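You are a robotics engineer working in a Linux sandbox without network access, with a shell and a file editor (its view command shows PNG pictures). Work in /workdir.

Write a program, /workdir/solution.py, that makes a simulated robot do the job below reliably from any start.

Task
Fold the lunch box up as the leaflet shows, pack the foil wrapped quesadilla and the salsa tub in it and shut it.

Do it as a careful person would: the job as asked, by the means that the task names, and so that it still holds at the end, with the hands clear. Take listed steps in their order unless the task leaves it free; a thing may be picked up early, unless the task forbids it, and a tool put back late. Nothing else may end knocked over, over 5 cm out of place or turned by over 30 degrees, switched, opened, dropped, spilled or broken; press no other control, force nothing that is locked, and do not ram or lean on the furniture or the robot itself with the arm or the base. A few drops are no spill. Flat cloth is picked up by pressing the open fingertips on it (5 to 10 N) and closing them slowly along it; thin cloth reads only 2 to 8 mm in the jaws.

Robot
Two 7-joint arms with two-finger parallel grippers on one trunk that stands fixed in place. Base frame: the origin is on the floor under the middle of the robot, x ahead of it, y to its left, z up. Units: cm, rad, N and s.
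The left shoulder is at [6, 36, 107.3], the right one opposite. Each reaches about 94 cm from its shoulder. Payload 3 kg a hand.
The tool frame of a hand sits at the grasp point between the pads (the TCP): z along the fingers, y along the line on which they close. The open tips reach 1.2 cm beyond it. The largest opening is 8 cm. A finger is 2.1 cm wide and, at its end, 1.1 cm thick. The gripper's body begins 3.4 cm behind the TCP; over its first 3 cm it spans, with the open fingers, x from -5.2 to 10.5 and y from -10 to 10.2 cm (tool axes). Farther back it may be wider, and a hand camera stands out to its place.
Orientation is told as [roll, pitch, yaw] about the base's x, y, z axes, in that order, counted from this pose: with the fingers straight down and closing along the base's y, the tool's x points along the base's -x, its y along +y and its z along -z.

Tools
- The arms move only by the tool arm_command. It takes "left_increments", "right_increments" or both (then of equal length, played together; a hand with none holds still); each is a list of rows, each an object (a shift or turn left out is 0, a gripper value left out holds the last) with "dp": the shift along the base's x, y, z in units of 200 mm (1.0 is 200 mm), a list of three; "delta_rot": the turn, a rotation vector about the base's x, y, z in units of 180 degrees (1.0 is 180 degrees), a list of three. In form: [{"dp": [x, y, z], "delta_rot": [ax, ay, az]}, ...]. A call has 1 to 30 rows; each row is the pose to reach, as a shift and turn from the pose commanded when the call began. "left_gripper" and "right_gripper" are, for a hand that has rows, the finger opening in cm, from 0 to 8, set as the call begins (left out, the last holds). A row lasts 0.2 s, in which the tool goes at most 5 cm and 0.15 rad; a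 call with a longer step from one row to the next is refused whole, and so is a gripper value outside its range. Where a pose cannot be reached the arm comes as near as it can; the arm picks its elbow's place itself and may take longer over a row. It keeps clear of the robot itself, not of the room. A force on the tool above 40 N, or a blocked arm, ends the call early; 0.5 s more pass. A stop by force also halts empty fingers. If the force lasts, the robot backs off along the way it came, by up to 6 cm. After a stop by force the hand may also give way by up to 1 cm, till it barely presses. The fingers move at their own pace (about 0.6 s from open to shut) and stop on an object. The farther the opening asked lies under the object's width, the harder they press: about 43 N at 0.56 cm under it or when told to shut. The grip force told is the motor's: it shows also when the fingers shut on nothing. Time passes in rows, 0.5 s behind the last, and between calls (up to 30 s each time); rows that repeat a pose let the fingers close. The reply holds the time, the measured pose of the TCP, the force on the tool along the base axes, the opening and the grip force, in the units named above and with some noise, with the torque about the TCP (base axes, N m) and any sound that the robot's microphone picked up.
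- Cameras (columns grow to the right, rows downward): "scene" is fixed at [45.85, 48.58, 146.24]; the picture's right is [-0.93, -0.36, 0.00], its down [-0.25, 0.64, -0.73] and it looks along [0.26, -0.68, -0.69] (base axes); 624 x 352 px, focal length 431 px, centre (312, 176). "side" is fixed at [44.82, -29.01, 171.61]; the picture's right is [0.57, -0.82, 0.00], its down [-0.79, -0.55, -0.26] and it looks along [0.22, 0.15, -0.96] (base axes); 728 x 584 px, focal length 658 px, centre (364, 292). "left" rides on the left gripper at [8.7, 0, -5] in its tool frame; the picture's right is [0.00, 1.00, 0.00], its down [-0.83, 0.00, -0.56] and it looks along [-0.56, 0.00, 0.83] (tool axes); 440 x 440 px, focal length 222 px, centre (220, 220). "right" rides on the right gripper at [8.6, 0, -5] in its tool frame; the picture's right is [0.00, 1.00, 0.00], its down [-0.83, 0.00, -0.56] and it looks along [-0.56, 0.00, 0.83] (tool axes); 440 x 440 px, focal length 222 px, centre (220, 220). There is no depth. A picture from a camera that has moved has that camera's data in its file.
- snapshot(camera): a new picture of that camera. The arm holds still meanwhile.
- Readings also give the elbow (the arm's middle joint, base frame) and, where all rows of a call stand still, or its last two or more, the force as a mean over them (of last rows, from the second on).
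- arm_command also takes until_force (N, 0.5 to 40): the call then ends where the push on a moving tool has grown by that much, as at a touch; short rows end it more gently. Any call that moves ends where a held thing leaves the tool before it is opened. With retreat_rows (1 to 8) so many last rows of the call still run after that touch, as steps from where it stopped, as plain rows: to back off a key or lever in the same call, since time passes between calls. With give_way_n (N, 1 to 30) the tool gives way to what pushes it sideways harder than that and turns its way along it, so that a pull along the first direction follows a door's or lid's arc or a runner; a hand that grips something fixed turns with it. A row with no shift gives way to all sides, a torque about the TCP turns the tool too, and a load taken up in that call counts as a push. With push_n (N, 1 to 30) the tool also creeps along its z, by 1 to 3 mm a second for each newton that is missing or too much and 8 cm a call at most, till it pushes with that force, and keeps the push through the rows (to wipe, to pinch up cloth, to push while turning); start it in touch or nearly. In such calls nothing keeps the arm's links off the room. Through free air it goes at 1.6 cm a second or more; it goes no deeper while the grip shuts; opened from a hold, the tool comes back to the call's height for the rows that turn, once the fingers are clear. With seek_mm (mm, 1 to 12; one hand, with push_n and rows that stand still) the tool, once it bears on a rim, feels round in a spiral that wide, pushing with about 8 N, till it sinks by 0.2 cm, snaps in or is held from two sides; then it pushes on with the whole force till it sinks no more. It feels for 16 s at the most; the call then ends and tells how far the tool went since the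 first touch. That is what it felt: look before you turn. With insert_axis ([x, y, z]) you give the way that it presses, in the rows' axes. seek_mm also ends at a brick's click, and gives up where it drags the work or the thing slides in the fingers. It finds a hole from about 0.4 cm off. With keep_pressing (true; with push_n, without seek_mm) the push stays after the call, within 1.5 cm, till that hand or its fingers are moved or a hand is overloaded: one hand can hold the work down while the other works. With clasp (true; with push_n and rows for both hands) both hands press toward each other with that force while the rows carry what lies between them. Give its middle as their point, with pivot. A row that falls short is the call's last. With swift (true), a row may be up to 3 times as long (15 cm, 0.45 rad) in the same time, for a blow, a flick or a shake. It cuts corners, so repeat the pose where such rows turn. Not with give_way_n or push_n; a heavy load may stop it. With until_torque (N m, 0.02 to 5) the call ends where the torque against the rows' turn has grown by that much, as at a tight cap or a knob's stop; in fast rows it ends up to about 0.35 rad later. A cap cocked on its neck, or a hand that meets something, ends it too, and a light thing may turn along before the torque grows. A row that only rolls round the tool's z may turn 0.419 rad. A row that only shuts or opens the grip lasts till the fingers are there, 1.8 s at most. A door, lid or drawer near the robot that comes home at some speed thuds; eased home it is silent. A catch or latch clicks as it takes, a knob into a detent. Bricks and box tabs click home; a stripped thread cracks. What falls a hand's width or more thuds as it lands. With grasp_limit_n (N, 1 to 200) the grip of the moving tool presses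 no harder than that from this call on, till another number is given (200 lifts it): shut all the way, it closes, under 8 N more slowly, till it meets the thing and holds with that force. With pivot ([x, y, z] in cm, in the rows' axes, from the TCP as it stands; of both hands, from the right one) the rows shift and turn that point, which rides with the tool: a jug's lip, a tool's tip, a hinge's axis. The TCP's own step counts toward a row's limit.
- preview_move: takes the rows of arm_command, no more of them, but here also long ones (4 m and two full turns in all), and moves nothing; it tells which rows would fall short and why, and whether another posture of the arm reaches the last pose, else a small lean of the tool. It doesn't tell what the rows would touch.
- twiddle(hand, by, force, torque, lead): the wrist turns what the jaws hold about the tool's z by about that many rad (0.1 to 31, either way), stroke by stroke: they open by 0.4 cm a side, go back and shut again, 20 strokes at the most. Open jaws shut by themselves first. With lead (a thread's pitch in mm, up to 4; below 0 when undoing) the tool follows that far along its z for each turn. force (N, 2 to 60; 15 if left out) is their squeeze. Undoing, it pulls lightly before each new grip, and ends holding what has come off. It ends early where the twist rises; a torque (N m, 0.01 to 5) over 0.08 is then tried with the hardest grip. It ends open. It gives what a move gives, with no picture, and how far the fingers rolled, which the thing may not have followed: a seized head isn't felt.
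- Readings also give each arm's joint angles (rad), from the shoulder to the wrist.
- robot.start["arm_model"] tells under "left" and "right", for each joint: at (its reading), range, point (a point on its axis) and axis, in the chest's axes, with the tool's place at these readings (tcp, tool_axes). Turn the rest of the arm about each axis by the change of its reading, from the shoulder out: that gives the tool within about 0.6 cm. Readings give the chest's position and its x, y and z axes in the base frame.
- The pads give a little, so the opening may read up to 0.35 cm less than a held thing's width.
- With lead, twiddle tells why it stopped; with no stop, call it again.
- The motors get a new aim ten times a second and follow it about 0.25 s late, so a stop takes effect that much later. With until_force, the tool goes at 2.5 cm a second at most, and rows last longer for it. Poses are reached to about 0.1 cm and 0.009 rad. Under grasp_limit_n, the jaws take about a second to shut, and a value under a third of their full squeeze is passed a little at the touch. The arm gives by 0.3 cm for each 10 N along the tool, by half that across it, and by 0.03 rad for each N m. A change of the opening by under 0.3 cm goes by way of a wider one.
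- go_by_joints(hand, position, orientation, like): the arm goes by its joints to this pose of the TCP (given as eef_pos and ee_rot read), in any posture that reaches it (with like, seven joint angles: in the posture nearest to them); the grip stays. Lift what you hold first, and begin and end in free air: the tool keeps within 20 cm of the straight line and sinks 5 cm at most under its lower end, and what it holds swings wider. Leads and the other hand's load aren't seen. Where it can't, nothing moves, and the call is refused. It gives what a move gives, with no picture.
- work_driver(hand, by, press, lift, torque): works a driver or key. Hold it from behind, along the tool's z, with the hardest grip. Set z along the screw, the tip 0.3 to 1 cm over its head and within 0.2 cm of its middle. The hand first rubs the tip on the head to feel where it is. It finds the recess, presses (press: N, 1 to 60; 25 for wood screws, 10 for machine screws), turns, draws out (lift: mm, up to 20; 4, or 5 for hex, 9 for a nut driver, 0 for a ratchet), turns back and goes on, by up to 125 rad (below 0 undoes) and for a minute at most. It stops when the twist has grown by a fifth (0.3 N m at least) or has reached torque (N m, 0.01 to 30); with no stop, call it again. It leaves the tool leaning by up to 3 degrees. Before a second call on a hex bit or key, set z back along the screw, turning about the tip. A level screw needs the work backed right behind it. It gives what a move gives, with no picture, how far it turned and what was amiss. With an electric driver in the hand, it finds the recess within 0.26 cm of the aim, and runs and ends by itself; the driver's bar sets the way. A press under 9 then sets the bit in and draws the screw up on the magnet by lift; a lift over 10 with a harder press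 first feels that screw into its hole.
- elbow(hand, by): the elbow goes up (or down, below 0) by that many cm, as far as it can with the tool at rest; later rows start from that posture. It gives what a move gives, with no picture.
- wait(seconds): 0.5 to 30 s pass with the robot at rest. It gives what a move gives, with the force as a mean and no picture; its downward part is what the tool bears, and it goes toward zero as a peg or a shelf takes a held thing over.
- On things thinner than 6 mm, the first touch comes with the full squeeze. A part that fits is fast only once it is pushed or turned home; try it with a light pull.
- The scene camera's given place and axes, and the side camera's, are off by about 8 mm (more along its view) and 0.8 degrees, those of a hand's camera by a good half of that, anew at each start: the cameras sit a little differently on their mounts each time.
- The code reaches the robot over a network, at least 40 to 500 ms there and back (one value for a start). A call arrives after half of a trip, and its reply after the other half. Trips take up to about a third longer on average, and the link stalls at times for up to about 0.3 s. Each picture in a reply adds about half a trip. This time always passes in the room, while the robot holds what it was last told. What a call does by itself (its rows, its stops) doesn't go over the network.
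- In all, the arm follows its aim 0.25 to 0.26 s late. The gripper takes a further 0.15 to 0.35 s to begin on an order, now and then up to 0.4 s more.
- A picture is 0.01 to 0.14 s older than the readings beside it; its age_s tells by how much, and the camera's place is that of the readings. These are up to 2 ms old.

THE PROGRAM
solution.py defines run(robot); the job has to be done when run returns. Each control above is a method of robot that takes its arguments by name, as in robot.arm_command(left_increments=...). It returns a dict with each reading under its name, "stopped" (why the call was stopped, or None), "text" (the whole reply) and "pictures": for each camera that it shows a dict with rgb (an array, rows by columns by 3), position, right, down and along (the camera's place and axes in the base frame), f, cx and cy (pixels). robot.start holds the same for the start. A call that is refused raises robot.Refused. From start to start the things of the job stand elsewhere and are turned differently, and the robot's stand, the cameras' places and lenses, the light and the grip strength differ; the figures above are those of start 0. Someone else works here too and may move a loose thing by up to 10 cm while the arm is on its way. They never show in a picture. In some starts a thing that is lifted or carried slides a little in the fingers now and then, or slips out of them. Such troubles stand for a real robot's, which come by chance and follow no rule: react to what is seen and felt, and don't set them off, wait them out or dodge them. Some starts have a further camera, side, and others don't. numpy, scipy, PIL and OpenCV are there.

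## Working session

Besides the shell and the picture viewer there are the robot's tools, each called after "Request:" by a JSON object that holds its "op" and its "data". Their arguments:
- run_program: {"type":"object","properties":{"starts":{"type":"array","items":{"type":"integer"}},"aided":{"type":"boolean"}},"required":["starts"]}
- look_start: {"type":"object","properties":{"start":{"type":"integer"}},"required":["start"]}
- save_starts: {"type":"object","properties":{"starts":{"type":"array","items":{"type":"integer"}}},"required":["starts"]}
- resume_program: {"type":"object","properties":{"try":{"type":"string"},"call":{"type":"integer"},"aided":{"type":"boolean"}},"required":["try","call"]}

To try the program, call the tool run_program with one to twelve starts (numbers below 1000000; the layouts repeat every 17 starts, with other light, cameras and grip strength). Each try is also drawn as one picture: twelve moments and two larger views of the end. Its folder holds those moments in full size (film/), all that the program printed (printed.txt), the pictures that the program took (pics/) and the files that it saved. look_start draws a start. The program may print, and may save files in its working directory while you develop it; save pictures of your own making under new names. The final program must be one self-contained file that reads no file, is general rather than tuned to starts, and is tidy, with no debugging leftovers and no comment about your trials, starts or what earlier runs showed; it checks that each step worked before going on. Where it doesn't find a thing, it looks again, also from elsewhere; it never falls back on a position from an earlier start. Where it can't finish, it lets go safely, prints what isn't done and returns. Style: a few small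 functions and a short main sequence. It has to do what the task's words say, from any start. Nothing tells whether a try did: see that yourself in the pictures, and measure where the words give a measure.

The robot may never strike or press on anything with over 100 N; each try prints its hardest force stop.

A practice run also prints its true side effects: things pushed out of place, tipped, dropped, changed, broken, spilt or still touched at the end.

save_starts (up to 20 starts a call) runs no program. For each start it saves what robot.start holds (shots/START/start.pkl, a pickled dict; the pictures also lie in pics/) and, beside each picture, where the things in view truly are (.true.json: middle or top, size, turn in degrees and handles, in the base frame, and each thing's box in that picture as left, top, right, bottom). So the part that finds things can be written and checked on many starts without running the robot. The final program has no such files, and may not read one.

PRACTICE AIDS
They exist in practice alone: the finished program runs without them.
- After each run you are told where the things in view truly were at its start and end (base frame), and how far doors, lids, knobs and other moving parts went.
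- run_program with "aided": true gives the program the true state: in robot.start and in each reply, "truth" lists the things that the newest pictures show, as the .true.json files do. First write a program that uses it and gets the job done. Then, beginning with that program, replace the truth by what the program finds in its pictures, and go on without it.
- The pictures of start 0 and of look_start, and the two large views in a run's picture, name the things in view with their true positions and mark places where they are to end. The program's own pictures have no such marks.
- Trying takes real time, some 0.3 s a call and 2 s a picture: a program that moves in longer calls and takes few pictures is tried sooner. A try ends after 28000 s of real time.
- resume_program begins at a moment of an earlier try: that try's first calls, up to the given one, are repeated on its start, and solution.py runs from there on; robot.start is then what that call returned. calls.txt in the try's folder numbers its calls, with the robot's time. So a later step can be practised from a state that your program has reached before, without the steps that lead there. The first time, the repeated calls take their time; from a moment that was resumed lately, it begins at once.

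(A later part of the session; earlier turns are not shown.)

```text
truly, at the end (base frame, cm): lunch box middle [49.5, -5.2, 74.1], turned -87.0 degrees; foil wrapped quesadilla middle [49.7, -7.3, 75.1], turned 3.0 degrees; lunch box inside top [49.9, -5.1, 74.3], turned -87.0 degrees; salsa tub middle [48.5, -2.7, 75.3], turned 64.0 degrees; lunch box right wall top middle [49.9, -13.2, 79.2], turned to 91.2 degrees (shut 90.0, open 0.0); lunch box right outer wall middle [49.9, -13.5, 76.7], turned to 89.4 degrees (shut 90.0, open 0.0); lunch box right lid wing middle [49.9, -11.9, 77.2], turned to 103.2 degrees (shut 90.0, open 0.0); lunch box right inner wall middle [49.9, -12.8, 76.7], turned to 88.0 degrees (shut 90.0, open 0.0); lunch box right back ear middle [52.9, -13.0, 76.5], turned to 89.4 degrees (shut 90.0, open 0.0); lunch box left wall top middle [49.1, 2.8, 79.2], turned to 92.3 degrees (shut 90.0, open 0.0); lunch box right front ear middle [46.8, -13.3, 76.7], turned to 89.4 degrees (shut 90.0, open 0.0); lunch box lid middle [49.6, -5.2, 79.0], turned to 91.6 degrees (shut 90.0, open 0.0); lunch box left outer wall middle [49.0, 3.2, 76.7], turned to 89.4 degrees (shut 90.0, open 0.0); lunch box left front ear middle [45.9, 2.7, 76.7], turned to 89.4 degrees (shut 90.0, open 0.0); lunch box left lid wing middle [49.2, 1.6, 77.2], turned to 103.3 degrees (shut 90.0, open 0.0); lunch box left inner wall middle [49.1, 2.5, 76.7], turned to 86.9 degrees (shut 90.0, open 0.0)
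truly, parts that move: lunch box left back ear turns from 90 (shut) to 0 (open) degrees: 0 at the start, -2.9 to 161 on the way, 89.5 at the end; lunch box back wall turns from 90 (shut) to 0 (open) degrees: -0 at the start, -0 to 137.6 on the way, 91 at the end; lunch box left outer wall turns from 90 (shut) to 0 (open) degrees: -0 at the start, -0.3 to 90.5 on the way, 89.4 at the end; lunch box left lid wing turns from 90 (shut) to 0 (open) degrees: 0 at the start, -0.4 to 172 on the way, 103.3 at the end; lunch box lid turns from 90 (shut) to 0 (open) degrees: -0 at the start, -0.9 to 91.7 on the way, 91.6 at the end; lunch box left wall top turns from 90 (shut) to 0 (open) degrees: 0 at the start, -0.2 to 99.1 on the way, 92.3 at the end; lunch box left inner wall turns from 90 (shut) to 0 (open) degrees: 0 at the start, 0 to 108.7 on the way, 86.9 at the end; lunch box left front ear turns from 90 (shut) to 0 (open) degrees: -0 at the start, -0.3 to 167.8 on the way, 89.4 at the end
The lunch box is folded, packed and shut.

start 74: the program ran to its end; ended at 782 s after 464 calls; force stops 0; side effects: none; picture: runs/098_start74/film.png
truly, at the start (base frame, cm): lunch box middle [42.9, -1.3, 74.1], turned -84.0 degrees; foil wrapped quesadilla middle [42.5, -31.4, 74.8], turned 116.0 degrees; lunch box inside top [43.3, -1.3, 74.3], turned -84.0 degrees; salsa tub middle [51.9, -25.3, 75.0], turned -7.0 degrees; lunch box left lid wing middle [57.3, 9.4, 74.1], turned to 0.0 degrees (shut 90.0, open 0.0); lunch box tuck flap middle [65.4, 1.2, 74.1], turned to -0.0 degrees (shut 90.0, open 0.0); lunch box leaflet middle [81.8, -0.1, 87.3], turned -73.0 degrees; lunch box lid middle [58.2, 0.4, 74.1], turned to -0.0 degrees (shut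 90.0, open 0.0); lunch box left back ear middle [49.3, 9.7, 74.1], turned to 0.0 degrees (shut 90.0, open 0.0); red lid middle [55.6, 26.2, 75.2], turned 90.0 degrees; lunch box back wall middle [50.6, -0.5, 74.1], turned to -0.0 degrees (shut 90.0, open 0.0); lunch box right lid wing middle [59.3, -8.6, 74.1], turned to 0.0 degrees (shut 90.0, open 0.0); lunch box left outer wall middle [41.7, 9.5, 74.1], turned to -0.0 degrees (shut 90.0, open 0.0); green lid middle [46.8, 26.2, 75.2], turned 90.0 degrees; lunch box left wall top middle [41.3, 12.4, 74.1], turned to 0.0 degrees (shut 90.0, open 0.0); lunch box left inner wall middle [41.0, 15.2, 74.1], turned to 0.0 degrees (shut 90.0, open 0.0)
truly, at the end (base frame, cm): lunch box middle [49.7, -5.2, 74.1], turned -88.0 degrees; foil wrapped quesadilla middle [49.8, -7.4, 75.1], turned -177.0 degrees; lunch box inside top [50.1, -5.2, 74.3], turned -88.0 degrees; salsa tub middle [49.0, -2.8, 75.3], turned -5.0 degrees; lunch box right wall top middle [49.9, -13.2, 79.3], turned to 90.5 degrees (shut 90.0, open 0.0); lunch box right outer wall middle [49.9, -13.6, 76.7], turned to 89.4 degrees (shut 90.0, open 0.0); lunch box right lid wing middle [50.0, -12.0, 77.2], turned to 103.3 degrees (shut 90.0, open 0.0); lunch box right inner wall middle [49.9, -12.8, 76.7], turned to 88.7 degrees (shut 90.0, open 0.0); lunch box right back ear middle [52.9, -13.1, 76.6], turned to 89.4 degrees (shut 90.0, open 0.0); lunch box left wall top middle [49.4, 2.8, 79.2], turned to 92.3 degrees (shut 90.0, open 0.0); lunch box right front ear middle [46.8, -13.3, 76.7], turned to 89.4 degrees (shut 90.0, open 0.0); lunch box lid middle [49.9, -5.2, 79.0], turned to 93.0 degrees (shut 90.0, open 0.0); lunch box left outer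 wall middle [49.4, 3.1, 76.7], turned to 89.4 degrees (shut 90.0, open 0.0); lunch box left front ear middle [46.3, 2.7, 76.7], turned to 89.4 degrees (shut 90.0, open 0.0); lunch box left lid wing middle [49.7, 1.6, 77.2], turned to 103.3 degrees (shut 90.0, open 0.0); lunch box left inner wall middle [49.5, 2.4, 76.7], turned to 86.9 degrees (shut 90.0, open 0.0)
truly, parts that move: lunch box left lid wing turns from 90 (shut) to 0 (open) degrees: 0 at the start, 0 to 172 on the way, 103.3 at the end; lunch box tuck flap turns from 90 (shut) to 0 (open) degrees: -0 at the start, -0 to 117.5 on the way, 86.2 at the end; lunch box lid turns from 90 (shut) to 0 (open) degrees: -0 at the start, -0.5 to 93 on the way, 93 at the end; lunch box left back ear turns from 90 (shut) to 0 (open) degrees: 0 at the start, -3 to 160.2 on the way, 89.4 at the end; lunch box back wall turns from 90 (shut) to 0 (open) degrees: -0 at the start, -0 to 137.6 on the way, 89.6 at the end; lunch box right lid wing turns from 90 (shut) to 0 (open) degrees: 0 at the start, 0 to 172 on the way, 103.3 at the end; lunch box left outer wall turns from 90 (shut) to 0 (open) degrees: -0 at the start, -0.1 to 90.5 on the way, 89.4 at the end; lunch box left wall top turns from 90 (shut) to 0 (open) degrees: 0 at the start, -0.3 to 99.1 on the way, 92.3 at the end
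The lunch box is folded, packed and shut.

start 76: the program ran to its end; ended at 749 s after 451 calls; force stops 0; side effects: none; picture: runs/098_start76/film.png
truly, at the start (base frame, cm): lunch box middle [50.5, -14.7, 74.1], turned -134.0 degrees; foil wrapped quesadilla middle [42.0, -39.7, 74.8], turned 109.0 degrees; lunch box inside top [50.8, -15.0, 74.3], turned -134.0 degrees; salsa tub middle [47.0, -58.0, 75.0], turned -121.0 degrees; lunch box left front ear middle [52.0, -2.0, 74.1], turned to -0.0 degrees (shut 90.0, open 0.0); lunch box left outer wall middle [58.0, -6.8, 74.1], turned to -0.0 degrees (shut 90.0, open 0.0); lunch box left wall top middle [60.0, -4.7, 74.1], turned to 0.0 degrees (shut 90.0, open 0.0); lunch box front wall middle [44.9, -9.4, 74.1], turned to 0.0 degrees (shut 90.0, open 0.0); lunch box left inner wall middle [62.0, -2.7, 74.1], turned to 0.0 degrees (shut 90.0, open 0.0); lunch box right lid wing middle [55.5, -32.0, 74.1], turned to 0.0 degrees (shut 90.0, open 0.0); lunch box right back ear middle [49.0, -27.4, 74.1], turned to 0.0 degrees (shut 90.0, open 0.0); lunch box right inner wall middle [39.0, -26.8, 74.1], turned to 0.0 degrees (shut 90.0, open 0.0); lunch box left back ear middle [63.1, -12.6, 74.1], turned to 0.0 degrees (shut 90.0, open 0.0); lunch box right wall top middle [41.0, -24.7, 74.1], turned to 0.0 degrees (shut 90.0, open 0.0); lunch box back wall middle [56.2, -20.1, 74.1], turned to -0.0 degrees (shut 90.0, open 0.0); red lid middle [55.6, 16.2, 75.2], turned 90.0 degrees
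truly, at the end (base frame, cm): lunch box middle [49.1, -5.2, 74.1], turned -88.0 degrees; foil wrapped quesadilla middle [49.1, -7.7, 75.1], turned -178.0 degrees; lunch box inside top [49.5, -5.2, 74.3], turned -88.0 degrees; salsa tub middle [48.3, -2.7, 75.3], turned -65.0 degrees; lunch box right wall top middle [49.3, -13.2, 79.3], turned to 90.0 degrees (shut 90.0, open 0.0); lunch box right outer wall middle [49.4, -13.6, 76.7], turned to 89.4 degrees (shut 90.0, open 0.0); lunch box right lid wing middle [49.5, -12.0, 77.2], turned to 103.2 degrees (shut 90.0, open 0.0); lunch box right inner wall middle [49.3, -12.8, 76.8], turned to 89.2 degrees (shut 90.0, open 0.0); lunch box right back ear middle [52.4, -13.1, 76.6], turned to 89.4 degrees (shut 90.0, open 0.0); lunch box left wall top middle [48.9, 2.8, 79.2], turned to 92.6 degrees (shut 90.0, open 0.0); lunch box right front ear middle [46.2, -13.3, 76.7], turned to 89.4 degrees (shut 90.0, open 0.0); lunch box lid middle [49.4, -5.2, 79.0], turned to 93.4 degrees (shut 90.0, open 0.0); green lid middle [46.8, 16.2, 75.2], turned 90.0 degrees; lunch box left outer wall middle [48.9, 3.1, 76.7], turned to 89.4 degrees (shut 90.0, open 0.0); lunch box left front ear middle [45.8, 2.7, 76.7], turned to 89.4 degrees (shut 90.0, open 0.0); lunch box left lid wing middle [49.1, 1.6, 77.2], turned to 103.3 degrees (shut 90.0, open 0.0)
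truly, parts that move: lunch box left front ear turns from 90 (shut) to 0 (open) degrees: -0 at the start, -0.4 to 164.4 on the way, 89.4 at the end; lunch box left outer wall turns from 90 (shut) to 0 (open) degrees: -0 at the start, -0.1 to 90.5 on the way, 89.4 at the end; lunch box left wall top turns from 90 (shut) to 0 (open) degrees: 0 at the start, -0.2 to 96.7 on the way, 92.6 at the end; lunch box front wall turns from 90 (shut) to 0 (open) degrees: 0 at the start, 0 to 100.2 on the way, 86.9 at the end; lunch box left inner wall turns from 90 (shut) to 0 (open) degrees: 0 at the start, 0 to 108.4 on the way, 86.6 at the end; lunch box right lid wing turns from 90 (shut) to 0 (open) degrees: 0 at the start, 0 to 172 on the way, 103.2 at the end; lunch box right back ear turns from 90 (shut) to 0 (open) degrees: 0 at the start, -1.2 to 151.8 on the way, 89.4 at the end; lunch box right inner wall turns from 90 (shut) to 0 (open) degrees: 0 at the start, 0 to 112.3 on the way, 89.2 at the end
The lunch box is folded, packed and shut.

start 79: the program ran to its end; ended at 809 s after 477 calls; force stops 3, the hardest at 40 N; side effects: none; picture: runs/098_start79/film.png
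truly, at the start (base frame, cm): lunch box middle [54.4, -9.3, 74.1], turned -123.0 degrees; foil wrapped quesadilla middle [51.4, -39.3, 74.8], turned -102.0 degrees; lunch box inside top [54.8, -9.5, 74.3], turned -123.0 degrees; salsa tub middle [49.0, -55.0, 75.0], turned -123.0 degrees; lunch box front wall middle [47.9, -5.0, 74.1], turned to 0.0 degrees (shut 90.0, open 0.0); lunch box right inner wall middle [45.3, -23.2, 74.1], turned to 0.0 degrees (shut 90.0, open 0.0); lunch box right front ear middle [42.4, -13.6, 74.1], turned to -0.0 degrees (shut 90.0, open 0.0); lunch box left front ear middle [53.7, 3.5, 74.1], turned to -0.0 degrees (shut 90.0, open 0.0); lunch box right wall top middle [46.8, -20.8, 74.1], turned to 0.0 degrees (shut 90.0, open 0.0); lunch box right outer wall middle [48.4, -18.4, 74.1], turned to -0.0 degrees (shut 90.0, open 0.0); lunch box left outer wall middle [60.4, -0.2, 74.1], turned to -0.0 degrees (shut 90.0, open 0.0); lunch box back wall middle [60.9, -13.6, 74.1], turned to -0.0 degrees (shut 90.0, open 0.0); lunch box left wall top middle [62.0, 2.2, 74.1], turned to 0.0 degrees (shut 90.0, open 0.0); lunch box right back ear middle [55.2, -22.1, 74.1], turned to 0.0 degrees (shut 90.0, open 0.0); lunch box left back ear middle [66.5, -4.9, 74.1], turned to 0.0 degrees (shut 90.0, open 0.0); lunch box left inner wall middle [63.6, 4.6, 74.1], turned to 0.0 degrees (shut 90.0, open 0.0)
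truly, at the end (base frame, cm): lunch box middle [47.8, -4.3, 74.1], turned -91.0 degrees; foil wrapped quesadilla middle [48.2, -17.2, 74.8], turned -180.0 degrees; lunch box inside top [48.2, -4.3, 74.3], turned -91.0 degrees; salsa tub middle [49.0, -55.0, 75.0], turned -123.0 degrees; lunch box right lid wing middle [53.5, -13.4, 84.4], turned to 0.6 degrees (shut 90.0, open 0.0); lunch box tuck flap middle [54.0, -4.4, 91.6], turned to 0.9 degrees (shut 90.0, open 0.0); lunch box left lid wing middle [53.8, 4.7, 84.4], turned to -0.9 degrees (shut 90.0, open 0.0); lunch box right wall top middle [47.7, -12.3, 79.2], turned to 92.9 degrees (shut 90.0, open 0.0); lunch box right outer wall middle [47.7, -12.6, 76.7], turned to 89.4 degrees (shut 90.0, open 0.0); lunch box right front ear middle [44.5, -12.2, 76.7], turned to 89.4 degrees (shut 90.0, open 0.0); lunch box right inner wall middle [47.7, -11.9, 76.7], turned to 86.3 degrees (shut 90.0, open 0.0); lunch box right back ear middle [50.8, -12.3, 76.7], turned to 89.4 degrees (shut 90.0, open 0.0); lunch box lid middle [53.6, -4.4, 84.3], turned to -0.5 degrees (shut 90.0, open 0.0); lunch box left wall top middle [47.9, 3.8, 79.2], turned to 92.3 degrees (shut 90.0, open 0.0); lunch box left outer wall middle [47.9, 4.1, 76.7], turned to 89.4 degrees (shut 90.0, open 0.0); lunch box left back ear middle [51.0, 3.7, 76.7], turned to 89.4 degrees (shut 90.0, open 0.0)
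truly, parts that move: lunch box front wall turns from 90 (shut) to 0 (open) degrees: 0 at the start, 0 to 100.8 on the way, 86.8 at the end; lunch box right inner wall turns from 90 (shut) to 0 (open) degrees: 0 at the start, 0 to 110.9 on the way, 86.3 at the end; lunch box right front ear turns from 90 (shut) to 0 (open) degrees: -0 at the start, -0 to 166.8 on the way, 89.4 at the end; lunch box left front ear turns from 90 (shut) to 0 (open) degrees: -0 at the start, -0.3 to 163 on the way, 89.4 at the end; lunch box right wall top turns from 90 (shut) to 0 (open) degrees: 0 at the start, 0 to 93 on the way, 92.9 at the end; lunch box right outer wall turns from 90 (shut) to 0 (open) degrees: -0 at the start, -0 to 90.5 on the way, 89.4 at the end; lunch box left outer wall turns from 90 (shut) to 0 (open) degrees: -0 at the start, -0.1 to 90.5 on the way, 89.4 at the end; lunch box back wall turns from 90 (shut) to 0 (open) degrees: -0 at the start, -0 to 137.7 on the way, 87 at the end
Stopped: stopped in row 3 (right hand): the force on the tool passed its limit at 40 N (the readings are from after the stop); the commanded pose is now the measured one. Not done: pack, pack, fold wings, shut lid

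start 80: the program ran to its end; ended at 1146 s after 623 calls; force stops 1, the hardest at 40 N; side effects: none; picture: runs/098_start80/film.png
truly, at the start (base frame, cm): lunch box middle [48.9, -0.8, 74.1], turned -123.0 degrees; foil wrapped quesadilla middle [49.1, -41.9, 74.8], turned 27.0 degrees; lunch box inside top [49.2, -1.0, 74.3], turned -123.0 degrees; salsa tub middle [51.5, -23.0, 75.0], turned -61.0 degrees; lunch box left outer wall middle [54.8, 8.4, 74.1], turned to -0.0 degrees (shut 90.0, open 0.0); lunch box back wall middle [55.4, -5.0, 74.1], turned to -0.0 degrees (shut 90.0, open 0.0); lunch box left back ear middle [60.9, 3.6, 74.1], turned to 0.0 degrees (shut 90.0, open 0.0); lunch box left wall top middle [56.4, 10.8, 74.1], turned to 0.0 degrees (shut 90.0, open 0.0); lunch box front wall middle [42.4, 3.5, 74.1], turned to 0.0 degrees (shut 90.0, open 0.0); lunch box left front ear middle [48.1, 12.0, 74.1], turned to -0.0 degrees (shut 90.0, open 0.0); lunch box left inner wall middle [58.0, 13.1, 74.1], turned to 0.0 degrees (shut 90.0, open 0.0); lunch box lid middle [61.8, -9.2, 74.1], turned to -0.0 degrees (shut 90.0, open 0.0); lunch box left lid wing middle [66.8, -1.7, 74.1], turned to 0.0 degrees (shut 90.0, open 0.0); lunch box right outer wall middle [42.9, -9.9, 74.1], turned to -0.0 degrees (shut 90.0, open 0.0); lunch box right back ear middle [49.7, -13.5, 74.1], turned to 0.0 degrees (shut 90.0, open 0.0); lunch box right front ear middle [36.8, -5.1, 74.1], turned to -0.0 degrees (shut 90.0, open 0.0)
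truly, at the end (base frame, cm): lunch box middle [54.8, -17.1, 74.1], turned -90.0 degrees; foil wrapped quesadilla middle [49.1, -41.9, 74.8], turned 27.0 degrees; lunch box inside top [55.2, -17.1, 74.3], turned -90.0 degrees; salsa tub middle [60.4, -40.7, 75.0], turned -60.0 degrees; lunch box left lid wing middle [60.8, -8.0, 84.4], turned to 0.8 degrees (shut 90.0, open 0.0); lunch box tuck flap middle [61.4, -17.0, 91.6], turned to 0.7 degrees (shut 90.0, open 0.0); lunch box right lid wing middle [60.9, -26.1, 84.4], turned to 0.7 degrees (shut 90.0, open 0.0); lunch box right wall top middle [54.8, -25.1, 79.3], turned to 88.7 degrees (shut 90.0, open 0.0); lunch box right front ear middle [51.7, -25.1, 76.7], turned to 89.4 degrees (shut 90.0, open 0.0); lunch box lid middle [60.8, -17.0, 84.3], turned to 0.1 degrees (shut 90.0, open 0.0); lunch box left wall top middle [54.7, -9.0, 79.3], turned to 87.4 degrees (shut 90.0, open 0.0); lunch box right outer wall middle [54.8, -25.4, 76.7], turned to 89.4 degrees (shut 90.0, open 0.0); lunch box right inner wall middle [54.8, -24.7, 76.8], turned to 90.5 degrees (shut 90.0, open 0.0); lunch box right back ear middle [58.0, -25.1, 76.7], turned to 89.4 degrees (shut 90.0, open 0.0); lunch box front wall middle [49.4, -17.1, 76.7], turned to 86.7 degrees (shut 90.0, open 0.0); lunch box left outer wall middle [54.7, -8.7, 76.7], turned to 89.4 degrees (shut 90.0, open 0.0)
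truly, parts that move: lunch box left outer wall turns from 90 (shut) to 0 (open) degrees: -0 at the start, -0.1 to 90.4 on the way, 89.4 at the end; lunch box back wall turns from 90 (shut) to 0 (open) degrees: -0 at the start, -0 to 137.7 on the way, 85.5 at the end; lunch box left back ear turns from 90 (shut) to 0 (open) degrees: 0 at the start, -3.1 to 159.9 on the way, 89.4 at the end; lunch box left wall top turns from 90 (shut) to 0 (open) degrees: 0 at the start, -0.3 to 98.5 on the way, 87.4 at the end; lunch box front wall turns from 90 (shut) to 0 (open) degrees: 0 at the start, 0 to 100 on the way, 86.7 at the end; lunch box left front ear turns from 90 (shut) to 0 (open) degrees: -0 at the start, -0.4 to 163.3 on the way, 89.4 at the end; lunch box left inner wall turns from 90 (shut) to 0 (open) degrees: 0 at the start, 0 to 109.4 on the way, 91.8 at the end; lunch box lid turns from 90 (shut) to 0 (open) degrees: -0 at the start, -0.3 to 13.2 on the way, 0.1 at the end
Stopped: the tabs did not click home. Not done: lock left side, place box, pack, pack, fold wings, shut lid

start 81: the program ran to its end; ended at 792 s after 455 calls; force stops 1, the hardest at 40 N; side effects: none; picture: runs/098_start81/film.png
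truly, at the start (base frame, cm): lunch box middle [65.9, -20.0, 74.1], turned 32.0 degrees; foil wrapped quesadilla middle [51.9, -44.6, 74.8], turned -39.0 degrees; lunch box inside top [65.7, -19.6, 74.3], turned 32.0 degrees; salsa tub middle [60.6, -43.4, 75.0], turned -2.0 degrees; lunch box tuck flap middle [53.9, -0.7, 74.1], turned to -0.0 degrees (shut 90.0, open 0.0); lunch box lid middle [57.8, -6.9, 74.1], turned to -0.0 degrees (shut 90.0, open 0.0); lunch box left lid wing middle [50.0, -11.5, 74.1], turned to 0.0 degrees (shut 90.0, open 0.0); white lid middle [48.0, 16.2, 75.2], turned 90.0 degrees; lunch box right lid wing middle [65.4, -2.0, 74.1], turned to 0.0 degrees (shut 90.0, open 0.0); green lid middle [56.8, 16.2, 75.2], turned 90.0 degrees; lunch box back wall middle [61.8, -13.3, 74.1], turned to -0.0 degrees (shut 90.0, open 0.0); lunch box left back ear middle [53.2, -18.9, 74.1], turned to 0.0 degrees (shut 90.0, open 0.0); red lid middle [65.6, 16.2, 75.2], turned 90.0 degrees; guacamole cup middle [48.0, 24.8, 75.7], turned 90.0 degrees; lunch box right back ear middle [70.6, -8.0, 74.1], turned to 0.0 degrees (shut 90.0, open 0.0); salsa cup middle [56.8, 24.8, 75.7], turned 90.0 degrees
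truly, at the end (base frame, cm): lunch box middle [49.4, -5.3, 74.1], turned -86.0 degrees; foil wrapped quesadilla middle [49.5, -7.4, 75.1], turned 4.0 degrees; lunch box inside top [49.8, -5.3, 74.3], turned -86.0 degrees; salsa tub middle [48.4, -2.7, 75.3], turned 3.0 degrees; lunch box right wall top middle [49.9, -13.3, 79.3], turned to 90.5 degrees (shut 90.0, open 0.0); lunch box right outer wall middle [49.9, -13.6, 76.7], turned to 89.4 degrees (shut 90.0, open 0.0); lunch box right lid wing middle [50.0, -12.1, 77.2], turned to 103.2 degrees (shut 90.0, open 0.0); lunch box right inner wall middle [49.9, -12.9, 76.7], turned to 88.7 degrees (shut 90.0, open 0.0); lunch box right back ear middle [52.9, -13.1, 76.6], turned to 89.4 degrees (shut 90.0, open 0.0); lunch box left wall top middle [48.8, 2.7, 79.2], turned to 92.3 degrees (shut 90.0, open 0.0); lunch box right front ear middle [46.8, -13.5, 76.7], turned to 89.4 degrees (shut 90.0, open 0.0); lunch box lid middle [49.6, -5.3, 79.0], turned to 93.1 degrees (shut 90.0, open 0.0); white lid middle [48.0, 16.2, 75.2], turned 90.0 degrees; lunch box left outer wall middle [48.8, 3.0, 76.7], turned to 89.4 degrees (shut 90.0, open 0.0); lunch box left front ear middle [45.7, 2.5, 76.7], turned to 89.4 degrees (shut 90.0, open 0.0); lunch box left lid wing middle [49.1, 1.5, 77.2], turned to 103.3 degrees (shut 90.0, open 0.0)
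truly, parts that move: lunch box tuck flap turns from 90 (shut) to 0 (open) degrees: -0 at the start, -0 to 117.5 on the way, 86.1 at the end; lunch box lid turns from 90 (shut) to 0 (open) degrees: -0 at the start, -0.4 to 93.1 on the way, 93.1 at the end; lunch box left lid wing turns from 90 (shut) to 0 (open) degrees: 0 at the start, 0 to 172 on the way, 103.3 at the end; lunch box right lid wing turns from 90 (shut) to 0 (open) degrees: 0 at the start, 0 to 172 on the way, 103.2 at the end; lunch box back wall turns from 90 (shut) to 0 (open) degrees: -0 at the start, -0.1 to 137.5 on the way, 89.5 at the end; lunch box left back ear turns from 90 (shut) to 0 (open) degrees: 0 at the start, -2.8 to 161.7 on the way, 89.4 at the end; lunch box right back ear turns from 90 (shut) to 0 (open) degrees: 0 at the start, -1.1 to 152.3 on the way, 89.4 at the end; lunch box left inner wall turns from 90 (shut) to 0 (open) degrees: 0 at the start, 0 to 108.9 on the way, 86.9 at the end
The lunch box is folded, packed and shut.

start 82: the program ran to its end; ended at 842 s after 470 calls; force stops 0; side effects: none; picture: runs/098_start82/film.png
truly, at the start (base frame, cm): lunch box middle [46.8, -7.0, 74.1], turned -74.0 degrees; foil wrapped quesadilla middle [40.9, -37.6, 74.8], turned -6.0 degrees; lunch box inside top [47.2, -6.9, 74.3], turned -74.0 degrees; salsa tub middle [51.3, -33.1, 75.0], turned -116.0 degrees; lunch box left back ear middle [51.3, 5.0, 74.1], turned to 0.0 degrees (shut 90.0, open 0.0); lunch box left outer wall middle [43.8, 3.5, 74.1], turned to -0.0 degrees (shut 90.0, open 0.0); lunch box left wall top middle [43.0, 6.3, 74.1], turned to 0.0 degrees (shut 90.0, open 0.0); lunch box left inner wall middle [42.2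, 9.0, 74.1], turned to 0.0 degrees (shut 90.0, open 0.0); lunch box back wall middle [54.3, -4.8, 74.1], turned to -0.0 degrees (shut 90.0, open 0.0); lunch box left lid wing middle [59.3, 6.0, 74.1], turned to 0.0 degrees (shut 90.0, open 0.0); lunch box left front ear middle [36.6, 0.8, 74.1], turned to -0.0 degrees (shut 90.0, open 0.0); lunch box lid middle [61.7, -2.7, 74.1], turned to -0.0 degrees (shut 90.0, open 0.0); lunch box front wall middle [39.4, -9.1, 74.1], turned to 0.0 degrees (shut 90.0, open 0.0); red lid middle [50.6, 21.2, 75.2], turned 90.0 degrees; green lid middle [41.8, 21.2, 75.2], turned 90.0 degrees; lunch box right back ear middle [57.0, -14.7, 74.1], turned to 0.0 degrees (shut 90.0, open 0.0)
truly, at the end (base frame, cm): lunch box middle [49.8, -5.4, 74.1], turned -86.0 degrees; foil wrapped quesadilla middle [49.9, -7.3, 75.1], turned 3.0 degrees; lunch box inside top [50.2, -5.4, 74.3], turned -86.0 degrees; salsa tub middle [48.8, -2.7, 75.3], turned -114.0 degrees; lunch box right wall top middle [50.3, -13.4, 79.3], turned to 90.3 degrees (shut 90.0, open 0.0); lunch box right outer wall middle [50.4, -13.7, 76.7], turned to 89.4 degrees (shut 90.0, open 0.0); lunch box right lid wing middle [50.3, -12.1, 77.2], turned to 103.2 degrees (shut 90.0, open 0.0); lunch box right inner wall middle [50.3, -13.0, 76.7], turned to 88.9 degrees (shut 90.0, open 0.0); lunch box left wall top middle [49.4, 2.6, 79.2], turned to 92.2 degrees (shut 90.0, open 0.0); lunch box right back ear middle [53.3, -13.2, 76.5], turned to 89.5 degrees (shut 90.0, open 0.0); lunch box right front ear middle [47.2, -13.6, 76.7], turned to 89.4 degrees (shut 90.0, open 0.0); lunch box lid middle [49.9, -5.4, 79.0], turned to 91.4 degrees (shut 90.0, open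 0.0); lunch box left outer wall middle [49.3, 3.0, 76.7], turned to 89.4 degrees (shut 90.0, open 0.0); lunch box left front ear middle [46.2, 2.4, 76.7], turned to 89.4 degrees (shut 90.0, open 0.0); lunch box left lid wing middle [49.5, 1.4, 77.2], turned to 103.3 degrees (shut 90.0, open 0.0); lunch box left inner wall middle [49.4, 2.2, 76.7], turned to 87.0 degrees (shut 90.0, open 0.0)
truly, parts that move: lunch box left back ear turns from 90 (shut) to 0 (open) degrees: 0 at the start, -3 to 161 on the way, 89.5 at the end; lunch box left outer wall turns from 90 (shut) to 0 (open) degrees: -0 at the start, -0.1 to 90.5 on the way, 89.4 at the end; lunch box left wall top turns from 90 (shut) to 0 (open) degrees: 0 at the start, -0.2 to 99.4 on the way, 92.2 at the end; lunch box left inner wall turns from 90 (shut) to 0 (open) degrees: 0 at the start, 0 to 109.5 on the way, 87 at the end; lunch box back wall turns from 90 (shut) to 0 (open) degrees: -0 at the start, -0 to 137.6 on the way, 91.2 at the end; lunch box left lid wing turns from 90 (shut) to 0 (open) degrees: 0 at the start, -1.3 to 172 on the way, 103.3 at the end; lunch box left front ear turns from 90 (shut) to 0 (open) degrees: -0 at the start, -0.3 to 168.6 on the way, 89.4 at the end; lunch box lid turns from 90 (shut) to 0 (open) degrees: -0 at the start, -0.6 to 91.5 on the way, 91.4 at the end
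The lunch box is folded, packed and shut.
```

```bash
cd /workdir; cat ov.sh; cat st.sh; ./ov.sh 098 12 | cut -c1-220
```

```text
#!/bin/bash
# ov.sh RUNNO: overview of all starts of a run
for d in /workdir/runs/$1_start*; do echo "#### $(basename $d): $(tail -1 $d/printed.txt | cut -c1-110)"
awk '/^==/{s=$2" "$3} /^\[/{n=$1; last=$0} /FAILED|STOP|REFUSED|FIT recover lunch/{ if ($0 !~ /force on the tool changed/ && $0 !~ /FAILED.*stopped in row/) print "   ", s, n, substr($0,4,120)} END{sub(/.*\| /,"",last); gsub(/\?/,"",last); print "    END", n, last}' $d/log.txt | cut -c1-190 | head -${2:-9}; done
#!/bin/bash
# st.sh RUN STEP [grep pattern]: that step's log, compact
sed -n "/^== $2 /,/^== $(($2+1)) /p" /workdir/runs/$1/log.txt | grep -E "${3:-.}" | sed -E "${4:-}" | sed -E 's/\?//g; s/the commanded pose.*//' | cut -c1-230
#### 098_start41: The lunch box is folded, packed and shut.
    15 shut_lid [440] STOP stopped in row 10 (right hand): the held thing left the tool; the commanded pose is now the measured one | 
    END [455] BW=88 FW=87 LBE=89 LFE=89 LIW=87 LLW=103 LOW=89 LWT=92 LID=95 RBE=89 RFE=89 RIW=89 RLW=103 ROW=89 RWT=90 TF=84 @49.5,-5.4,-87 Q(2.2,0.1,1.1) T(-2.6,-0.7,1.3)
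#### 098_start44: The lunch box is folded, packed and shut.
    7 fold_left_ears [213] FAILED hold_box:9 the robot refused: it found no way there; nothing moved
    7 fold_left_ears [213] REFUSED hold_box:9 the robot refused: it found no way there; nothing moved
    7 fold_left_ears [237] FIT recover lunch box True [ 0.05 -0.11  0.  ] 0 front 56/55 back 62/61 lid 0/0 left side 1/1 right side 49/46
    8 lock_right_side [291] STOP stopped in row 3 (right hand): the held thing left the tool; the commanded pose is now the measured one | 
    15 shut_lid [492] STOP stopped in row 11 (right hand): the held thing left the tool; the commanded pose is now the measured one | 
    END [507] BW=90 FW=87 LBE=89 LFE=89 LIW=88 LLW=103 LOW=89 LWT=92 LID=92 RBE=89 RFE=89 RIW=89 RLW=103 ROW=89 RWT=90 TF=87 @48.9,-5.2,-88 Q(2.1,-0.2,1.1) T(-2.5,-1.2,1.3)
#### 098_start58: The lunch box is folded, packed and shut.
    15 shut_lid [414] STOP stopped in row 11 (right hand): the held thing left the tool; the commanded pose is now the measured one | 
    END [429] BW=89 FW=87 LBE=89 LFE=89 LIW=87 LLW=103 LOW=89 LWT=92 LID=94 RBE=89 RFE=89 RIW=89 RLW=103 ROW=89 RWT=90 TF=85 @49.4,-5.1,-88 Q(2.3,0.0,1.1) T(-2.0,-1.0,1.3)
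#### 098_start66: The lunch box is folded, packed and shut.
    15 shut_lid [453] STOP stopped in row 11 (right hand): the held thing left the tool; the commanded pose is now the measured one | 
    END [468] BW=89 FW=86 LBE=89 LFE=89 LIW=87 LLW=103 LOW=89 LWT=92 LID=94 RBE=89 RFE=89 RIW=90 RLW=103 ROW=89 RWT=90 TF=85 @49.4,-5.1,-89 Q(2.4,0.1,1.1) T(-2.4,-0.7,1.3)
#### 098_start68: The lunch box is folded, packed and shut.
    15 shut_lid [448] STOP stopped in row 11 (right hand): the held thing left the tool; the commanded pose is now the measured one | 
    END [463] BW=91 FW=86 LBE=89 LFE=89 LIW=87 LLW=103 LOW=89 LWT=92 LID=92 RBE=89 RFE=89 RIW=88 RLW=103 ROW=89 RWT=91 TF=87 @49.1,-5.4,-87 Q(2.3,0.1,1.1) T(-2.6,-1.2,1.3)
#### 098_start71: The lunch box is folded, packed and shut.
    15 shut_lid [445] STOP stopped in row 11 (right hand): the held thing left the tool; the commanded pose is now the measured one | 
    END [460] BW=91 FW=87 LBE=90 LFE=89 LIW=87 LLW=103 LOW=89 LWT=92 LID=92 RBE=89 RFE=89 RIW=88 RLW=103 ROW=89 RWT=91 TF=88 @49.5,-5.2,-87 Q(2.1,0.1,1.1) T(-2.5,-0.9,1.3)
#### 098_start74: The lunch box is folded, packed and shut.
    15 shut_lid [449] STOP stopped in row 11 (right hand): the held thing left the tool; the commanded pose is now the measured one | 
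    END [464] BW=90 FW=86 LBE=89 LFE=89 LIW=87 LLW=103 LOW=89 LWT=92 LID=93 RBE=89 RFE=89 RIW=89 RLW=103 ROW=89 RWT=90 TF=86 @49.7,-5.2,-88 Q(2.2,0.0,1.1) T(-2.4,-0.6,1.3)
#### 098_start76: The lunch box is folded, packed and shut.
    15 shut_lid [436] STOP stopped in row 11 (right hand): the held thing left the tool; the commanded pose is now the measured one | 
    END [451] BW=89 FW=87 LBE=89 LFE=89 LIW=87 LLW=103 LOW=89 LWT=93 LID=93 RBE=89 RFE=89 RIW=89 RLW=103 ROW=89 RWT=90 TF=86 @49.1,-5.2,-88 Q(2.5,-0.1,1.1) T(-2.5,-0.7,1.3)
#### 098_start79: Stopped: stopped in row 3 (right hand): the force on the tool passed its limit at 40 N (the readings are from 
    12 pack [365] STOP stopped in row 5 (right hand): the held thing left the tool; the commanded pose is now the measured one | 
    12 pack [366] FAILED check:2 the quesadilla slipped out
    12 pack [393] FIT recover lunch box True [-0.09  0.2  -0.01] 0 front 89/87 back 89/87 lid -1/-0 left side 90/89 right side 88/89
    12 pack [400] STOP stopped in row 3 (right hand): the force on the tool passed its limit at 40 N (the readings are from after the stop
    12 pack [426] FIT recover lunch box True [-0.07  0.16 -0.01] 0 front 89/87 back 88/87 lid -1/-0 left side 90/89 right side 88/89
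    12 pack [433] STOP stopped in row 3 (right hand): the force on the tool passed its limit at 40 N (the readings are from after the stop
    12 pack [459] FIT recover lunch box True [-0.07  0.14 -0.01] 0 front 89/87 back 88/87 lid -1/-0 left side 90/89 right side 88/89
    12 pack [466] STOP stopped in row 3 (right hand): the force on the tool passed its limit at 40 N (the readings are from after the stop
    END [477] BW=87 FW=87 LBE=89 LFE=89 LIW=87 LOW=89 LWT=92 RBE=89 RFE=89 RIW=86 ROW=89 RWT=93 @47.8,-4.3,-91 Q[48.2, -17.2, 74.8]-180 T[49.0, -55.0, 75.0]-123
#### 098_start80: Stopped: the tabs did not click home. Not done: lock left side, place box, pack, pack, fold wings, shut lid
    10 lock_left_side [332] STOP stopped in row 4 (left hand): the force on the tool passed its limit at 40 N (the readings are from after the stop)
    10 lock_left_side [364] FIT recover lunch box True [-0.13  0.01 -0.02] 0 front 89/87 back 88/86 lid -0/0 left side 89/89 right side 88/89
    10 lock_left_side [423] FAILED check:2 the tabs did not click home
    10 lock_left_side [455] FIT recover lunch box True [-0.11 -0.02 -0.02] 0 front 89/87 back 88/86 lid -0/0 left side 89/89 right side 88/89
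    10 lock_left_side [514] FAILED check:2 the tabs did not click home
    10 lock_left_side [546] FIT recover lunch box True [-0.12  0.05 -0.02] 0 front 90/87 back 87/86 lid 0/0 left side 89/89 right side 88/89
    10 lock_left_side [609] FAILED check:2 the tabs did not click home
    END [623] BW=86 FW=87 LBE=89 LFE=89 LIW=92 LOW=89 LWT=87 RBE=89 RFE=89 RIW=90 ROW=89 RWT=89 @54.8,-17.1,-90
#### 098_start81: The lunch box is folded, packed and shut.
    3 raise_front [107] STOP stopped in row 1 (right hand): the force on the tool passed its limit at 40 N (the readings are from after the stop
    15 shut_lid [440] STOP stopped in row 11 (right hand): the held thing left the tool; the commanded pose is now the measured one | 
    END [455] BW=90 FW=87 LBE=89 LFE=89 LIW=87 LLW=103 LOW=89 LWT=92 LID=93 RBE=89 RFE=89 RIW=89 RLW=103 ROW=89 RWT=90 TF=86 @49.4,-5.3,-86 Q(2.1,-0.0,1.1) T(-2.7,-0.8,1.3)
#### 098_start82: The lunch box is folded, packed and shut.
    15 shut_lid [455] STOP stopped in row 11 (right hand): the held thing left the tool; the commanded pose is now the measured one | 
    END [470] BW=91 FW=87 LBE=90 LFE=89 LIW=87 LLW=103 LOW=89 LWT=92 LID=91 RBE=90 RFE=89 RIW=89 RLW=103 ROW=89 RWT=90 TF=88 @49.8,-5.4,-86 Q(1.9,-0.0,1.1) T(-2.8,-0.8,1.3)
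```

```bash
cd /workdir; cat src/a_core.py src/c_job.py
```

```text
"""Folds the flat lunch box up, packs the quesadilla and the salsa tub in it and shuts it.

Lengths are in cm, angles in degrees. Places on the box are given as (u, v, w): from the middle of its floor
toward the working arm's own side, toward the lid, and up. So one routine serves either arm.
"""
import re
from contextlib import suppress
from itertools import product

import cv2
import numpy as np
from scipy.optimize import least_squares
from scipy.spatial.transform import Rotation

X, Y, Z = np.eye(3)
DOWN = np.diag([-1., 1., -1.])


class Failed(Exception):
    """A step did not do what it should."""


def check(ok, problem):
    if not ok:
        raise Failed(problem)


# ---------------------------------------------------------------- geometry

def sind(a):
    return np.sin(np.radians(a))


def cosd(a):
    return np.cos(np.radians(a))


def wrap(a):
    return (a + 180) % 360 - 180


def rot(axis, a):
    return Rotation.from_rotvec(np.radians(a) * axis).as_matrix()


def turn_between(start, end):
    return Rotation.from_matrix(end @ start.T).as_rotvec()


def hand(camera, lean=0., roll=0.):
    """Fingers down with the camera at this azimuth; lean tilts the wrist away from the camera, roll across it."""
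    return rot(Z, camera + 180) @ rot(Y, lean) @ rot(X, roll) @ DOWN


def keyed(a, table):
    """The table's other columns, interpolated at a in its first."""
    first, *others = np.transpose(table)
    return [np.interp(a, first, column) for column in others]


class Frame:
    """A place and a turn on the table; with side -1 it is mirrored, for the left arm."""

    def __init__(self, origin, yaw, side=1):
        self.origin, self.yaw, self.side = np.array(origin, float), yaw, side
        self.axes = rot(Z, yaw) @ np.diag([side, 1, 1])

    def of(self, arm):
        return Frame(self.origin, self.yaw, arm.side)

    def point(self, local):
        return self.origin + np.asarray(local, float) @ self.axes.T

    def local(self, point):
        return (point - self.origin) @ self.axes

    def pose(self, local, turn, tool_point=(0, 0, 1.2)):
        """The tool pose that puts a point of the tool, by default the middle of its tips, at this place."""
        turn = self.axes @ turn
        return self.point(local) - turn @ tool_point, turn @ np.diag([1, self.side, 1])

    def offset(self, pose, by):
        return pose[0] + self.axes @ by, pose[1]


# ---------------------------------------------------------------- arms

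def rows_through(start, paths, step, turn):
    """Cuts the arms' paths into rows of poses that are at most step and turn apart."""
    rows = [start]
    for goals in zip(*paths):
        legs = [(p, R, q - p, turn_between(R, S)) for (p, R), (q, S) in zip(rows[-1], goals)]
        count = max(max(1, np.linalg.norm(d) / step, np.linalg.norm(r) / turn) for _, _, d, r in legs)
        for f in np.linspace(0, 1, int(np.ceil(count)) + 1)[1:]:
            rows.append([(p + f * d, Rotation.from_rotvec(f * r).as_matrix() @ R) for p, R, d, r in legs])
    return rows[1:]


class Rig:
    """The robot, its last reply and the clicks that it has heard."""

    def __init__(self, robot):
        self.robot, self.reply, self.clicks = robot, robot.start, 0
        self.left, self.right = self.arms = Arm(self, 'left', -1), Arm(self, 'right', 1)
        self.left.other, self.right.other = self.right, self.left

    def call(self, control, **arguments):
        try:
            self.reply = {**self.reply, 'stopped': None, 'text': '', **getattr(self.robot, control)(**arguments)}
        except self.robot.Refused as refusal:
            raise Failed(f'the robot refused: {refusal}')
        self.clicks += ' '.join(re.findall('heard.*', self.reply['text'])).count('click')
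        if self.reply['stopped']:
            for arm in self.arms:
                arm.aim = arm.pose
        return self.reply['stopped']

    def play(self, paths, step=4.5, turn=.14, jolts=0, **options):
        """Moves arms together along lists of poses.

        The move goes on after a thing has left the fingers, and after as many other stops as there may be jolts.
        """
        rows = rows_through([arm.aim for arm in paths], paths.values(), step, turn)
        while rows:
            part = rows[:30]
            for arm, poses in zip(paths, zip(*part)):
                p, R = arm.aim
                options[arm.name + '_increments'] = [
                    dict(dp=((q - p) / 20).tolist(), delta_rot=(turn_between(R, S) / np.pi).tolist()) for q, S in poses]
                arm.aim = poses[-1]
            stopped = self.call('arm_command', **options)
            if stopped:
                jolts -= 'left the tool' not in stopped
                check(jolts >= 0, stopped)
                row = min([len(part), *map(int, re.findall(r'row (\d+)', stopped))])
                rows = rows_through([arm.aim for arm in paths], zip(*rows[row - 1:]), step, turn)
            else:
                rows = rows[30:]
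        for arm in paths:
            miss = np.linalg.norm(arm.pose[0] - arm.aim[0])
            short = miss > 2 and 'push_n' not in options
            if short or 'push_n' in options or (miss > .4 and np.linalg.norm(arm.force) < 3):
                arm.find_aim()
            check(not short, f'the {arm.name} arm fell short')


class Arm:
    def __init__(self, rig, name, side):
        self.rig, self.name, self.side = rig, name, side
        self.aim = self.pose

    def reading(self, name):
        return np.array(self.rig.reply[f'{self.name}_{name}'], float)

    @property
    def pose(self):
        return self.reading('eef_pos'), Rotation.from_euler('xyz', self.reading('ee_rot')).as_matrix() @ DOWN

    @property
    def force(self):
        return self.reading('contact_force')

    @property
    def gap(self):
        return float(self.reading('finger_gap'))

    def find_aim(self):
        """The motors aim at the measured pose, less what the arm gives under its load."""
        p, R = self.pose
        self.aim = p - R @ (self.force @ R * [.015, .015, .03]), R

    def move(self, *path, grip=None, **options):
        if grip is not None:
            options[self.name + '_gripper'] = min(grip, 8)
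        self.rig.play({self: path}, **options)

    def stay(self, rows=2, **options):
        self.move(*[self.aim] * rows, **options)

    def shift(self, by, **options):
        self.move((self.aim[0] + by, self.aim[1]), **options)

    def reach(self, *path, **options):
        """Moves, then takes out the error that is left."""
        self.move(*path, **options)
        if np.linalg.norm(self.pose[0] - path[-1][0]) > .07:
            self.aim = self.pose
            self.move(path[-1])

    def feel(self, *path):
        """Goes slowly along a path. Tells whether it got to the end without meeting anything."""
        with suppress(Failed):
            self.move(*path, step=.35, until_force=5)
            return True

    def chain(self, angles):
        """The tool's place and axes, and the places of the joints, at these joint angles."""
        start = self.rig.robot.start
        model, place, turn, joints = start['arm_model'][self.name], np.array(start['chest position']), np.eye(3), []
        for axis, point, a in zip(np.array(model['axis']), model['point'], angles - model['at']):
            joints.append(place + turn @ point)
            turn = turn @ rot(axis, np.degrees(a))
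            place = joints[-1] - turn @ point
        return place + turn @ model['tcp'], turn @ np.transpose(model['tool_axes']), joints

    def posture(self, pose, elbow_out, twist):
        """Joint angles for a pose, with the elbow that far outside the upright plane through shoulder and tool.

        The forearm's twist is near the given one, or with None for the elbow just that.
        """
        (p, R), k = pose, -self.side
        low, high = np.transpose(self.rig.robot.start['arm_model'][self.name]['range'])
        shoulder = self.chain(low)[2][1]
        bearing = np.arctan2(p[1] - shoulder[1], p[0] - shoulder[0])
        roll = (k * (np.arctan2(R[1, 0], R[0, 0]) - bearing) + np.pi - 2.35) % (2 * np.pi) - 3.93
        usual = np.array([-k * bearing, .3, 0, 2.2, twist, .6, roll - twist])
        outward = k * np.array([-np.sin(bearing), np.cos(bearing), 0])

        def misfit(angles):
            place, axes, joints = self.chain(angles)
            swivel = angles[4] - usual[4] if elbow_out is None else .2 * ((joints[3] - shoulder) @ outward - elbow_out)
            return np.r_[place - p, 20 * turn_between(R, axes), swivel, .05 * (angles - usual)]
        first = np.clip(usual, low + .1, high - .1)
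        return least_squares(misfit, first, bounds=(low + .05, high - .05), xtol=1e-4, ftol=1e-4).x

    def fly(self, pose, via=0 * Z, grip=None, elbow_out=0., twist=0., rise=True):
        """Goes by the joints to a place off the pose, in a posture fit for the work there, and straight on to it."""
        over = pose[0] + via
        if rise and self.aim[0][2] < over[2] - .5:
            self.shift((over[2] - self.aim[0][2]) * Z)
        if grip is not None and abs(self.gap - grip) > .3:
            self.stay(grip=grip)
        stopped = self.rig.call('go_by_joints', hand=self.name, position=over.tolist(),
                                orientation=Rotation.from_matrix(pose[1] @ DOWN).as_euler('xyz').tolist(),
                                like=self.posture(pose, elbow_out, twist).tolist())
        self.aim = self.pose
        check(not stopped, stopped)
        if via.any():
            self.move(pose)

    def rise(self, height):
        """Goes straight up, a little at a time, and does not let the elbow swing out."""
        for z in np.arange(height, self.aim[0][2] + .5, -4)[::-1]:
            if abs(self.reading('elbow')[1]) > 40:
                self.rig.call('elbow', hand=self.name, by=30)
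            self.shift((z - self.aim[0][2]) * Z)

    def press(self, newtons):
        """From 5 mm above the card, presses on it with this force and none sideways."""
        self.shift(-(.5 + newtons / 50) * Z, step=.2)
        for _ in range(3):
            error = self.force - newtons * Z
            if np.abs(error).max() < 2.2:
                break
            self.move(*[(self.aim[0] + np.clip(error / [50, 50, 32], -.4, .4), self.aim[1])] * 3)

    def bear_down(self, newtons):
        """Presses straight down and keeps that up till the hand is moved again."""
        self.stay(8, push_n=newtons, insert_axis=[0, 0, -1], keep_pressing=True)

    def ease_off(self, newtons):
        """Lifts the hand by small steps till it presses down no harder than this."""
        for _ in range(15):
            if self.force[2] > newtons:
                higher = self.aim[0] + np.clip((self.force[2] - newtons) / 30, .05, .3) * Z
                self.move(*[(higher, self.aim[1])] * 5, jolts=1)

    def let_go(self, back, gap):
        self.stay(grip=gap, grasp_limit_n=200)
        self.shift(-back * self.aim[1][:, 2])


# ---------------------------------------------------------------- keeping track of things

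class Job(Rig):
    """The robot with what it knows of the table, the box and the food, and what each hand holds."""

    def __init__(self, robot):
        super().__init__(robot)
        self.sight, self.box = Sight(), Thing('lunch box', lunch_box())
        self.quesadilla, self.tub = self.food = Thing('quesadilla', QUESADILLA), Thing('salsa tub', TUB)
        self.pictures, self.packed = [], []
        self.holder = self.grip = self.carried = self.edge = self.right_end = self.bare = None

    def call(self, control, **arguments):
        stopped, holder = super().call(control, **arguments), self.holder
        if holder and (holder.gap < .12 or f'{holder.name} hand): the held thing left' in (stopped or '')):
            self.holder = self.grip = None
            raise Failed('the box slipped out')
        return stopped

    def at(self, x, y):
        """The frame of a box that stands there, square to the robot."""
        return Frame((x, y, self.sight.table), -90)

    def frame(self, arm):
        return self.box.frame.of(arm)

    def snap(self, *arms, gap=0.):
        pictures = []
        for arm in arms:
            self.call('snapshot', camera=arm.name)
            pictures.append(Picture(self.reply['pictures'][arm.name], arm.name, gap))
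        return pictures

    def survey(self):
        """Pictures the table all round from above."""
        def pose(arm, camera):
            return self.at(50, -10).of(arm).pose((19, 0, 28), hand(camera))
        for arm in self.arms:
            arm.fly(pose(arm, 270), grip=8)
        self.pictures = []
        for camera in (200, 270, 450, 360):
            self.play({arm: [pose(arm, 360), pose(arm, camera)] if camera == 450 else [pose(arm, camera)]
                       for arm in self.arms})
            self.pictures += self.snap(*self.arms)

    def find_box(self, pictures, creases=(), spread=40, **options):
        box = self.box
        yaws = np.arange(-spread, spread, 4) + (box.frame.yaw if box.frame else 0)
        box.frame = self.sight.search(box, pictures, yaws)[1]
        check(self.sight.fit(box, pictures, creases, **options) > .5, 'the box is not in sight')

    def others(self, food):
        """The rest of the food that is known to lie on the table."""
        return [other for other in self.food if other.frame and other not in (food, *self.packed)]

    def find_food(self, food, pictures):
        """Searches all of the table that the right arm serves, except where the other things are."""
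        panels = self.box.corners(self.box.frame, self.box.folds)
        blocked = [corners[0] for corners in panels if corners[..., 2].min() < self.sight.table + 1]
        blocked += [other.outline for other in self.others(food)]
        blocked += [rectangle(0, 120, 10, 60), rectangle(0, 120, -90, self.right_end), rectangle(0, self.edge, -90, 60)]
        yaws, before, found = range(0, 360, 10) if food is self.quesadilla else [0], food.frame, []
        for _ in range(4):
            score, food.frame = self.sight.search(food, pictures, yaws, blocked)
            blocked.append(food.outline)
            found.append((self.sight.fit(food, pictures, reaches=(8, 5, 4)) * (score > .2), food.frame))
            if found[-1][0] > .75:
                break
        _, food.frame = max((.64, before), *found, key=lambda result: result[0])
        check(food.frame is not before, f'the {food.name} is not in sight')

    def find_loose_food(self):
        """Finds the food that is not packed in the survey, and maps where the table would be bare without it."""
        self.bare = np.uint8(self.sight.map(self.pictures, 0, like_wood) > .4)
        for food in self.food:
            if food not in self.packed:
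                self.find_food(food, self.pictures)
                self.sight.paint(self.bare, food.outline, 1)

    def park(self, arm):
        arm.fly(self.at(52, -10).of(arm).pose((23, 0, 23), hand(0)))

    def view(self, arm, u=15., rise=True):
        x, y, _ = self.box.frame.origin
        arm.fly(self.at(np.clip(x + 2, 44, 56), y).of(arm).pose((u, 0, 23), hand(0)), elbow_out=1 - arm.side, rise=rise)

    def look(self, arm, expected=None, folded=(), fly=True):
        """Measures where the box is and the creases for which an angle is expected, and checks the folded ones."""
        if fly:
            self.view(arm)
        box, pictures = self.box, self.snap(arm)
        box.folds.update(expected or {})
        check(self.sight.fit(box, pictures, list(expected or ())) > .5, 'the box is not as expected')
        for crease in folded:
            if not self.sight.shows_folded(box, pictures[0], crease):
                box.folds[crease] = 0
                raise Failed(f'the {crease} is not folded')
        return self.frame(arm)
```

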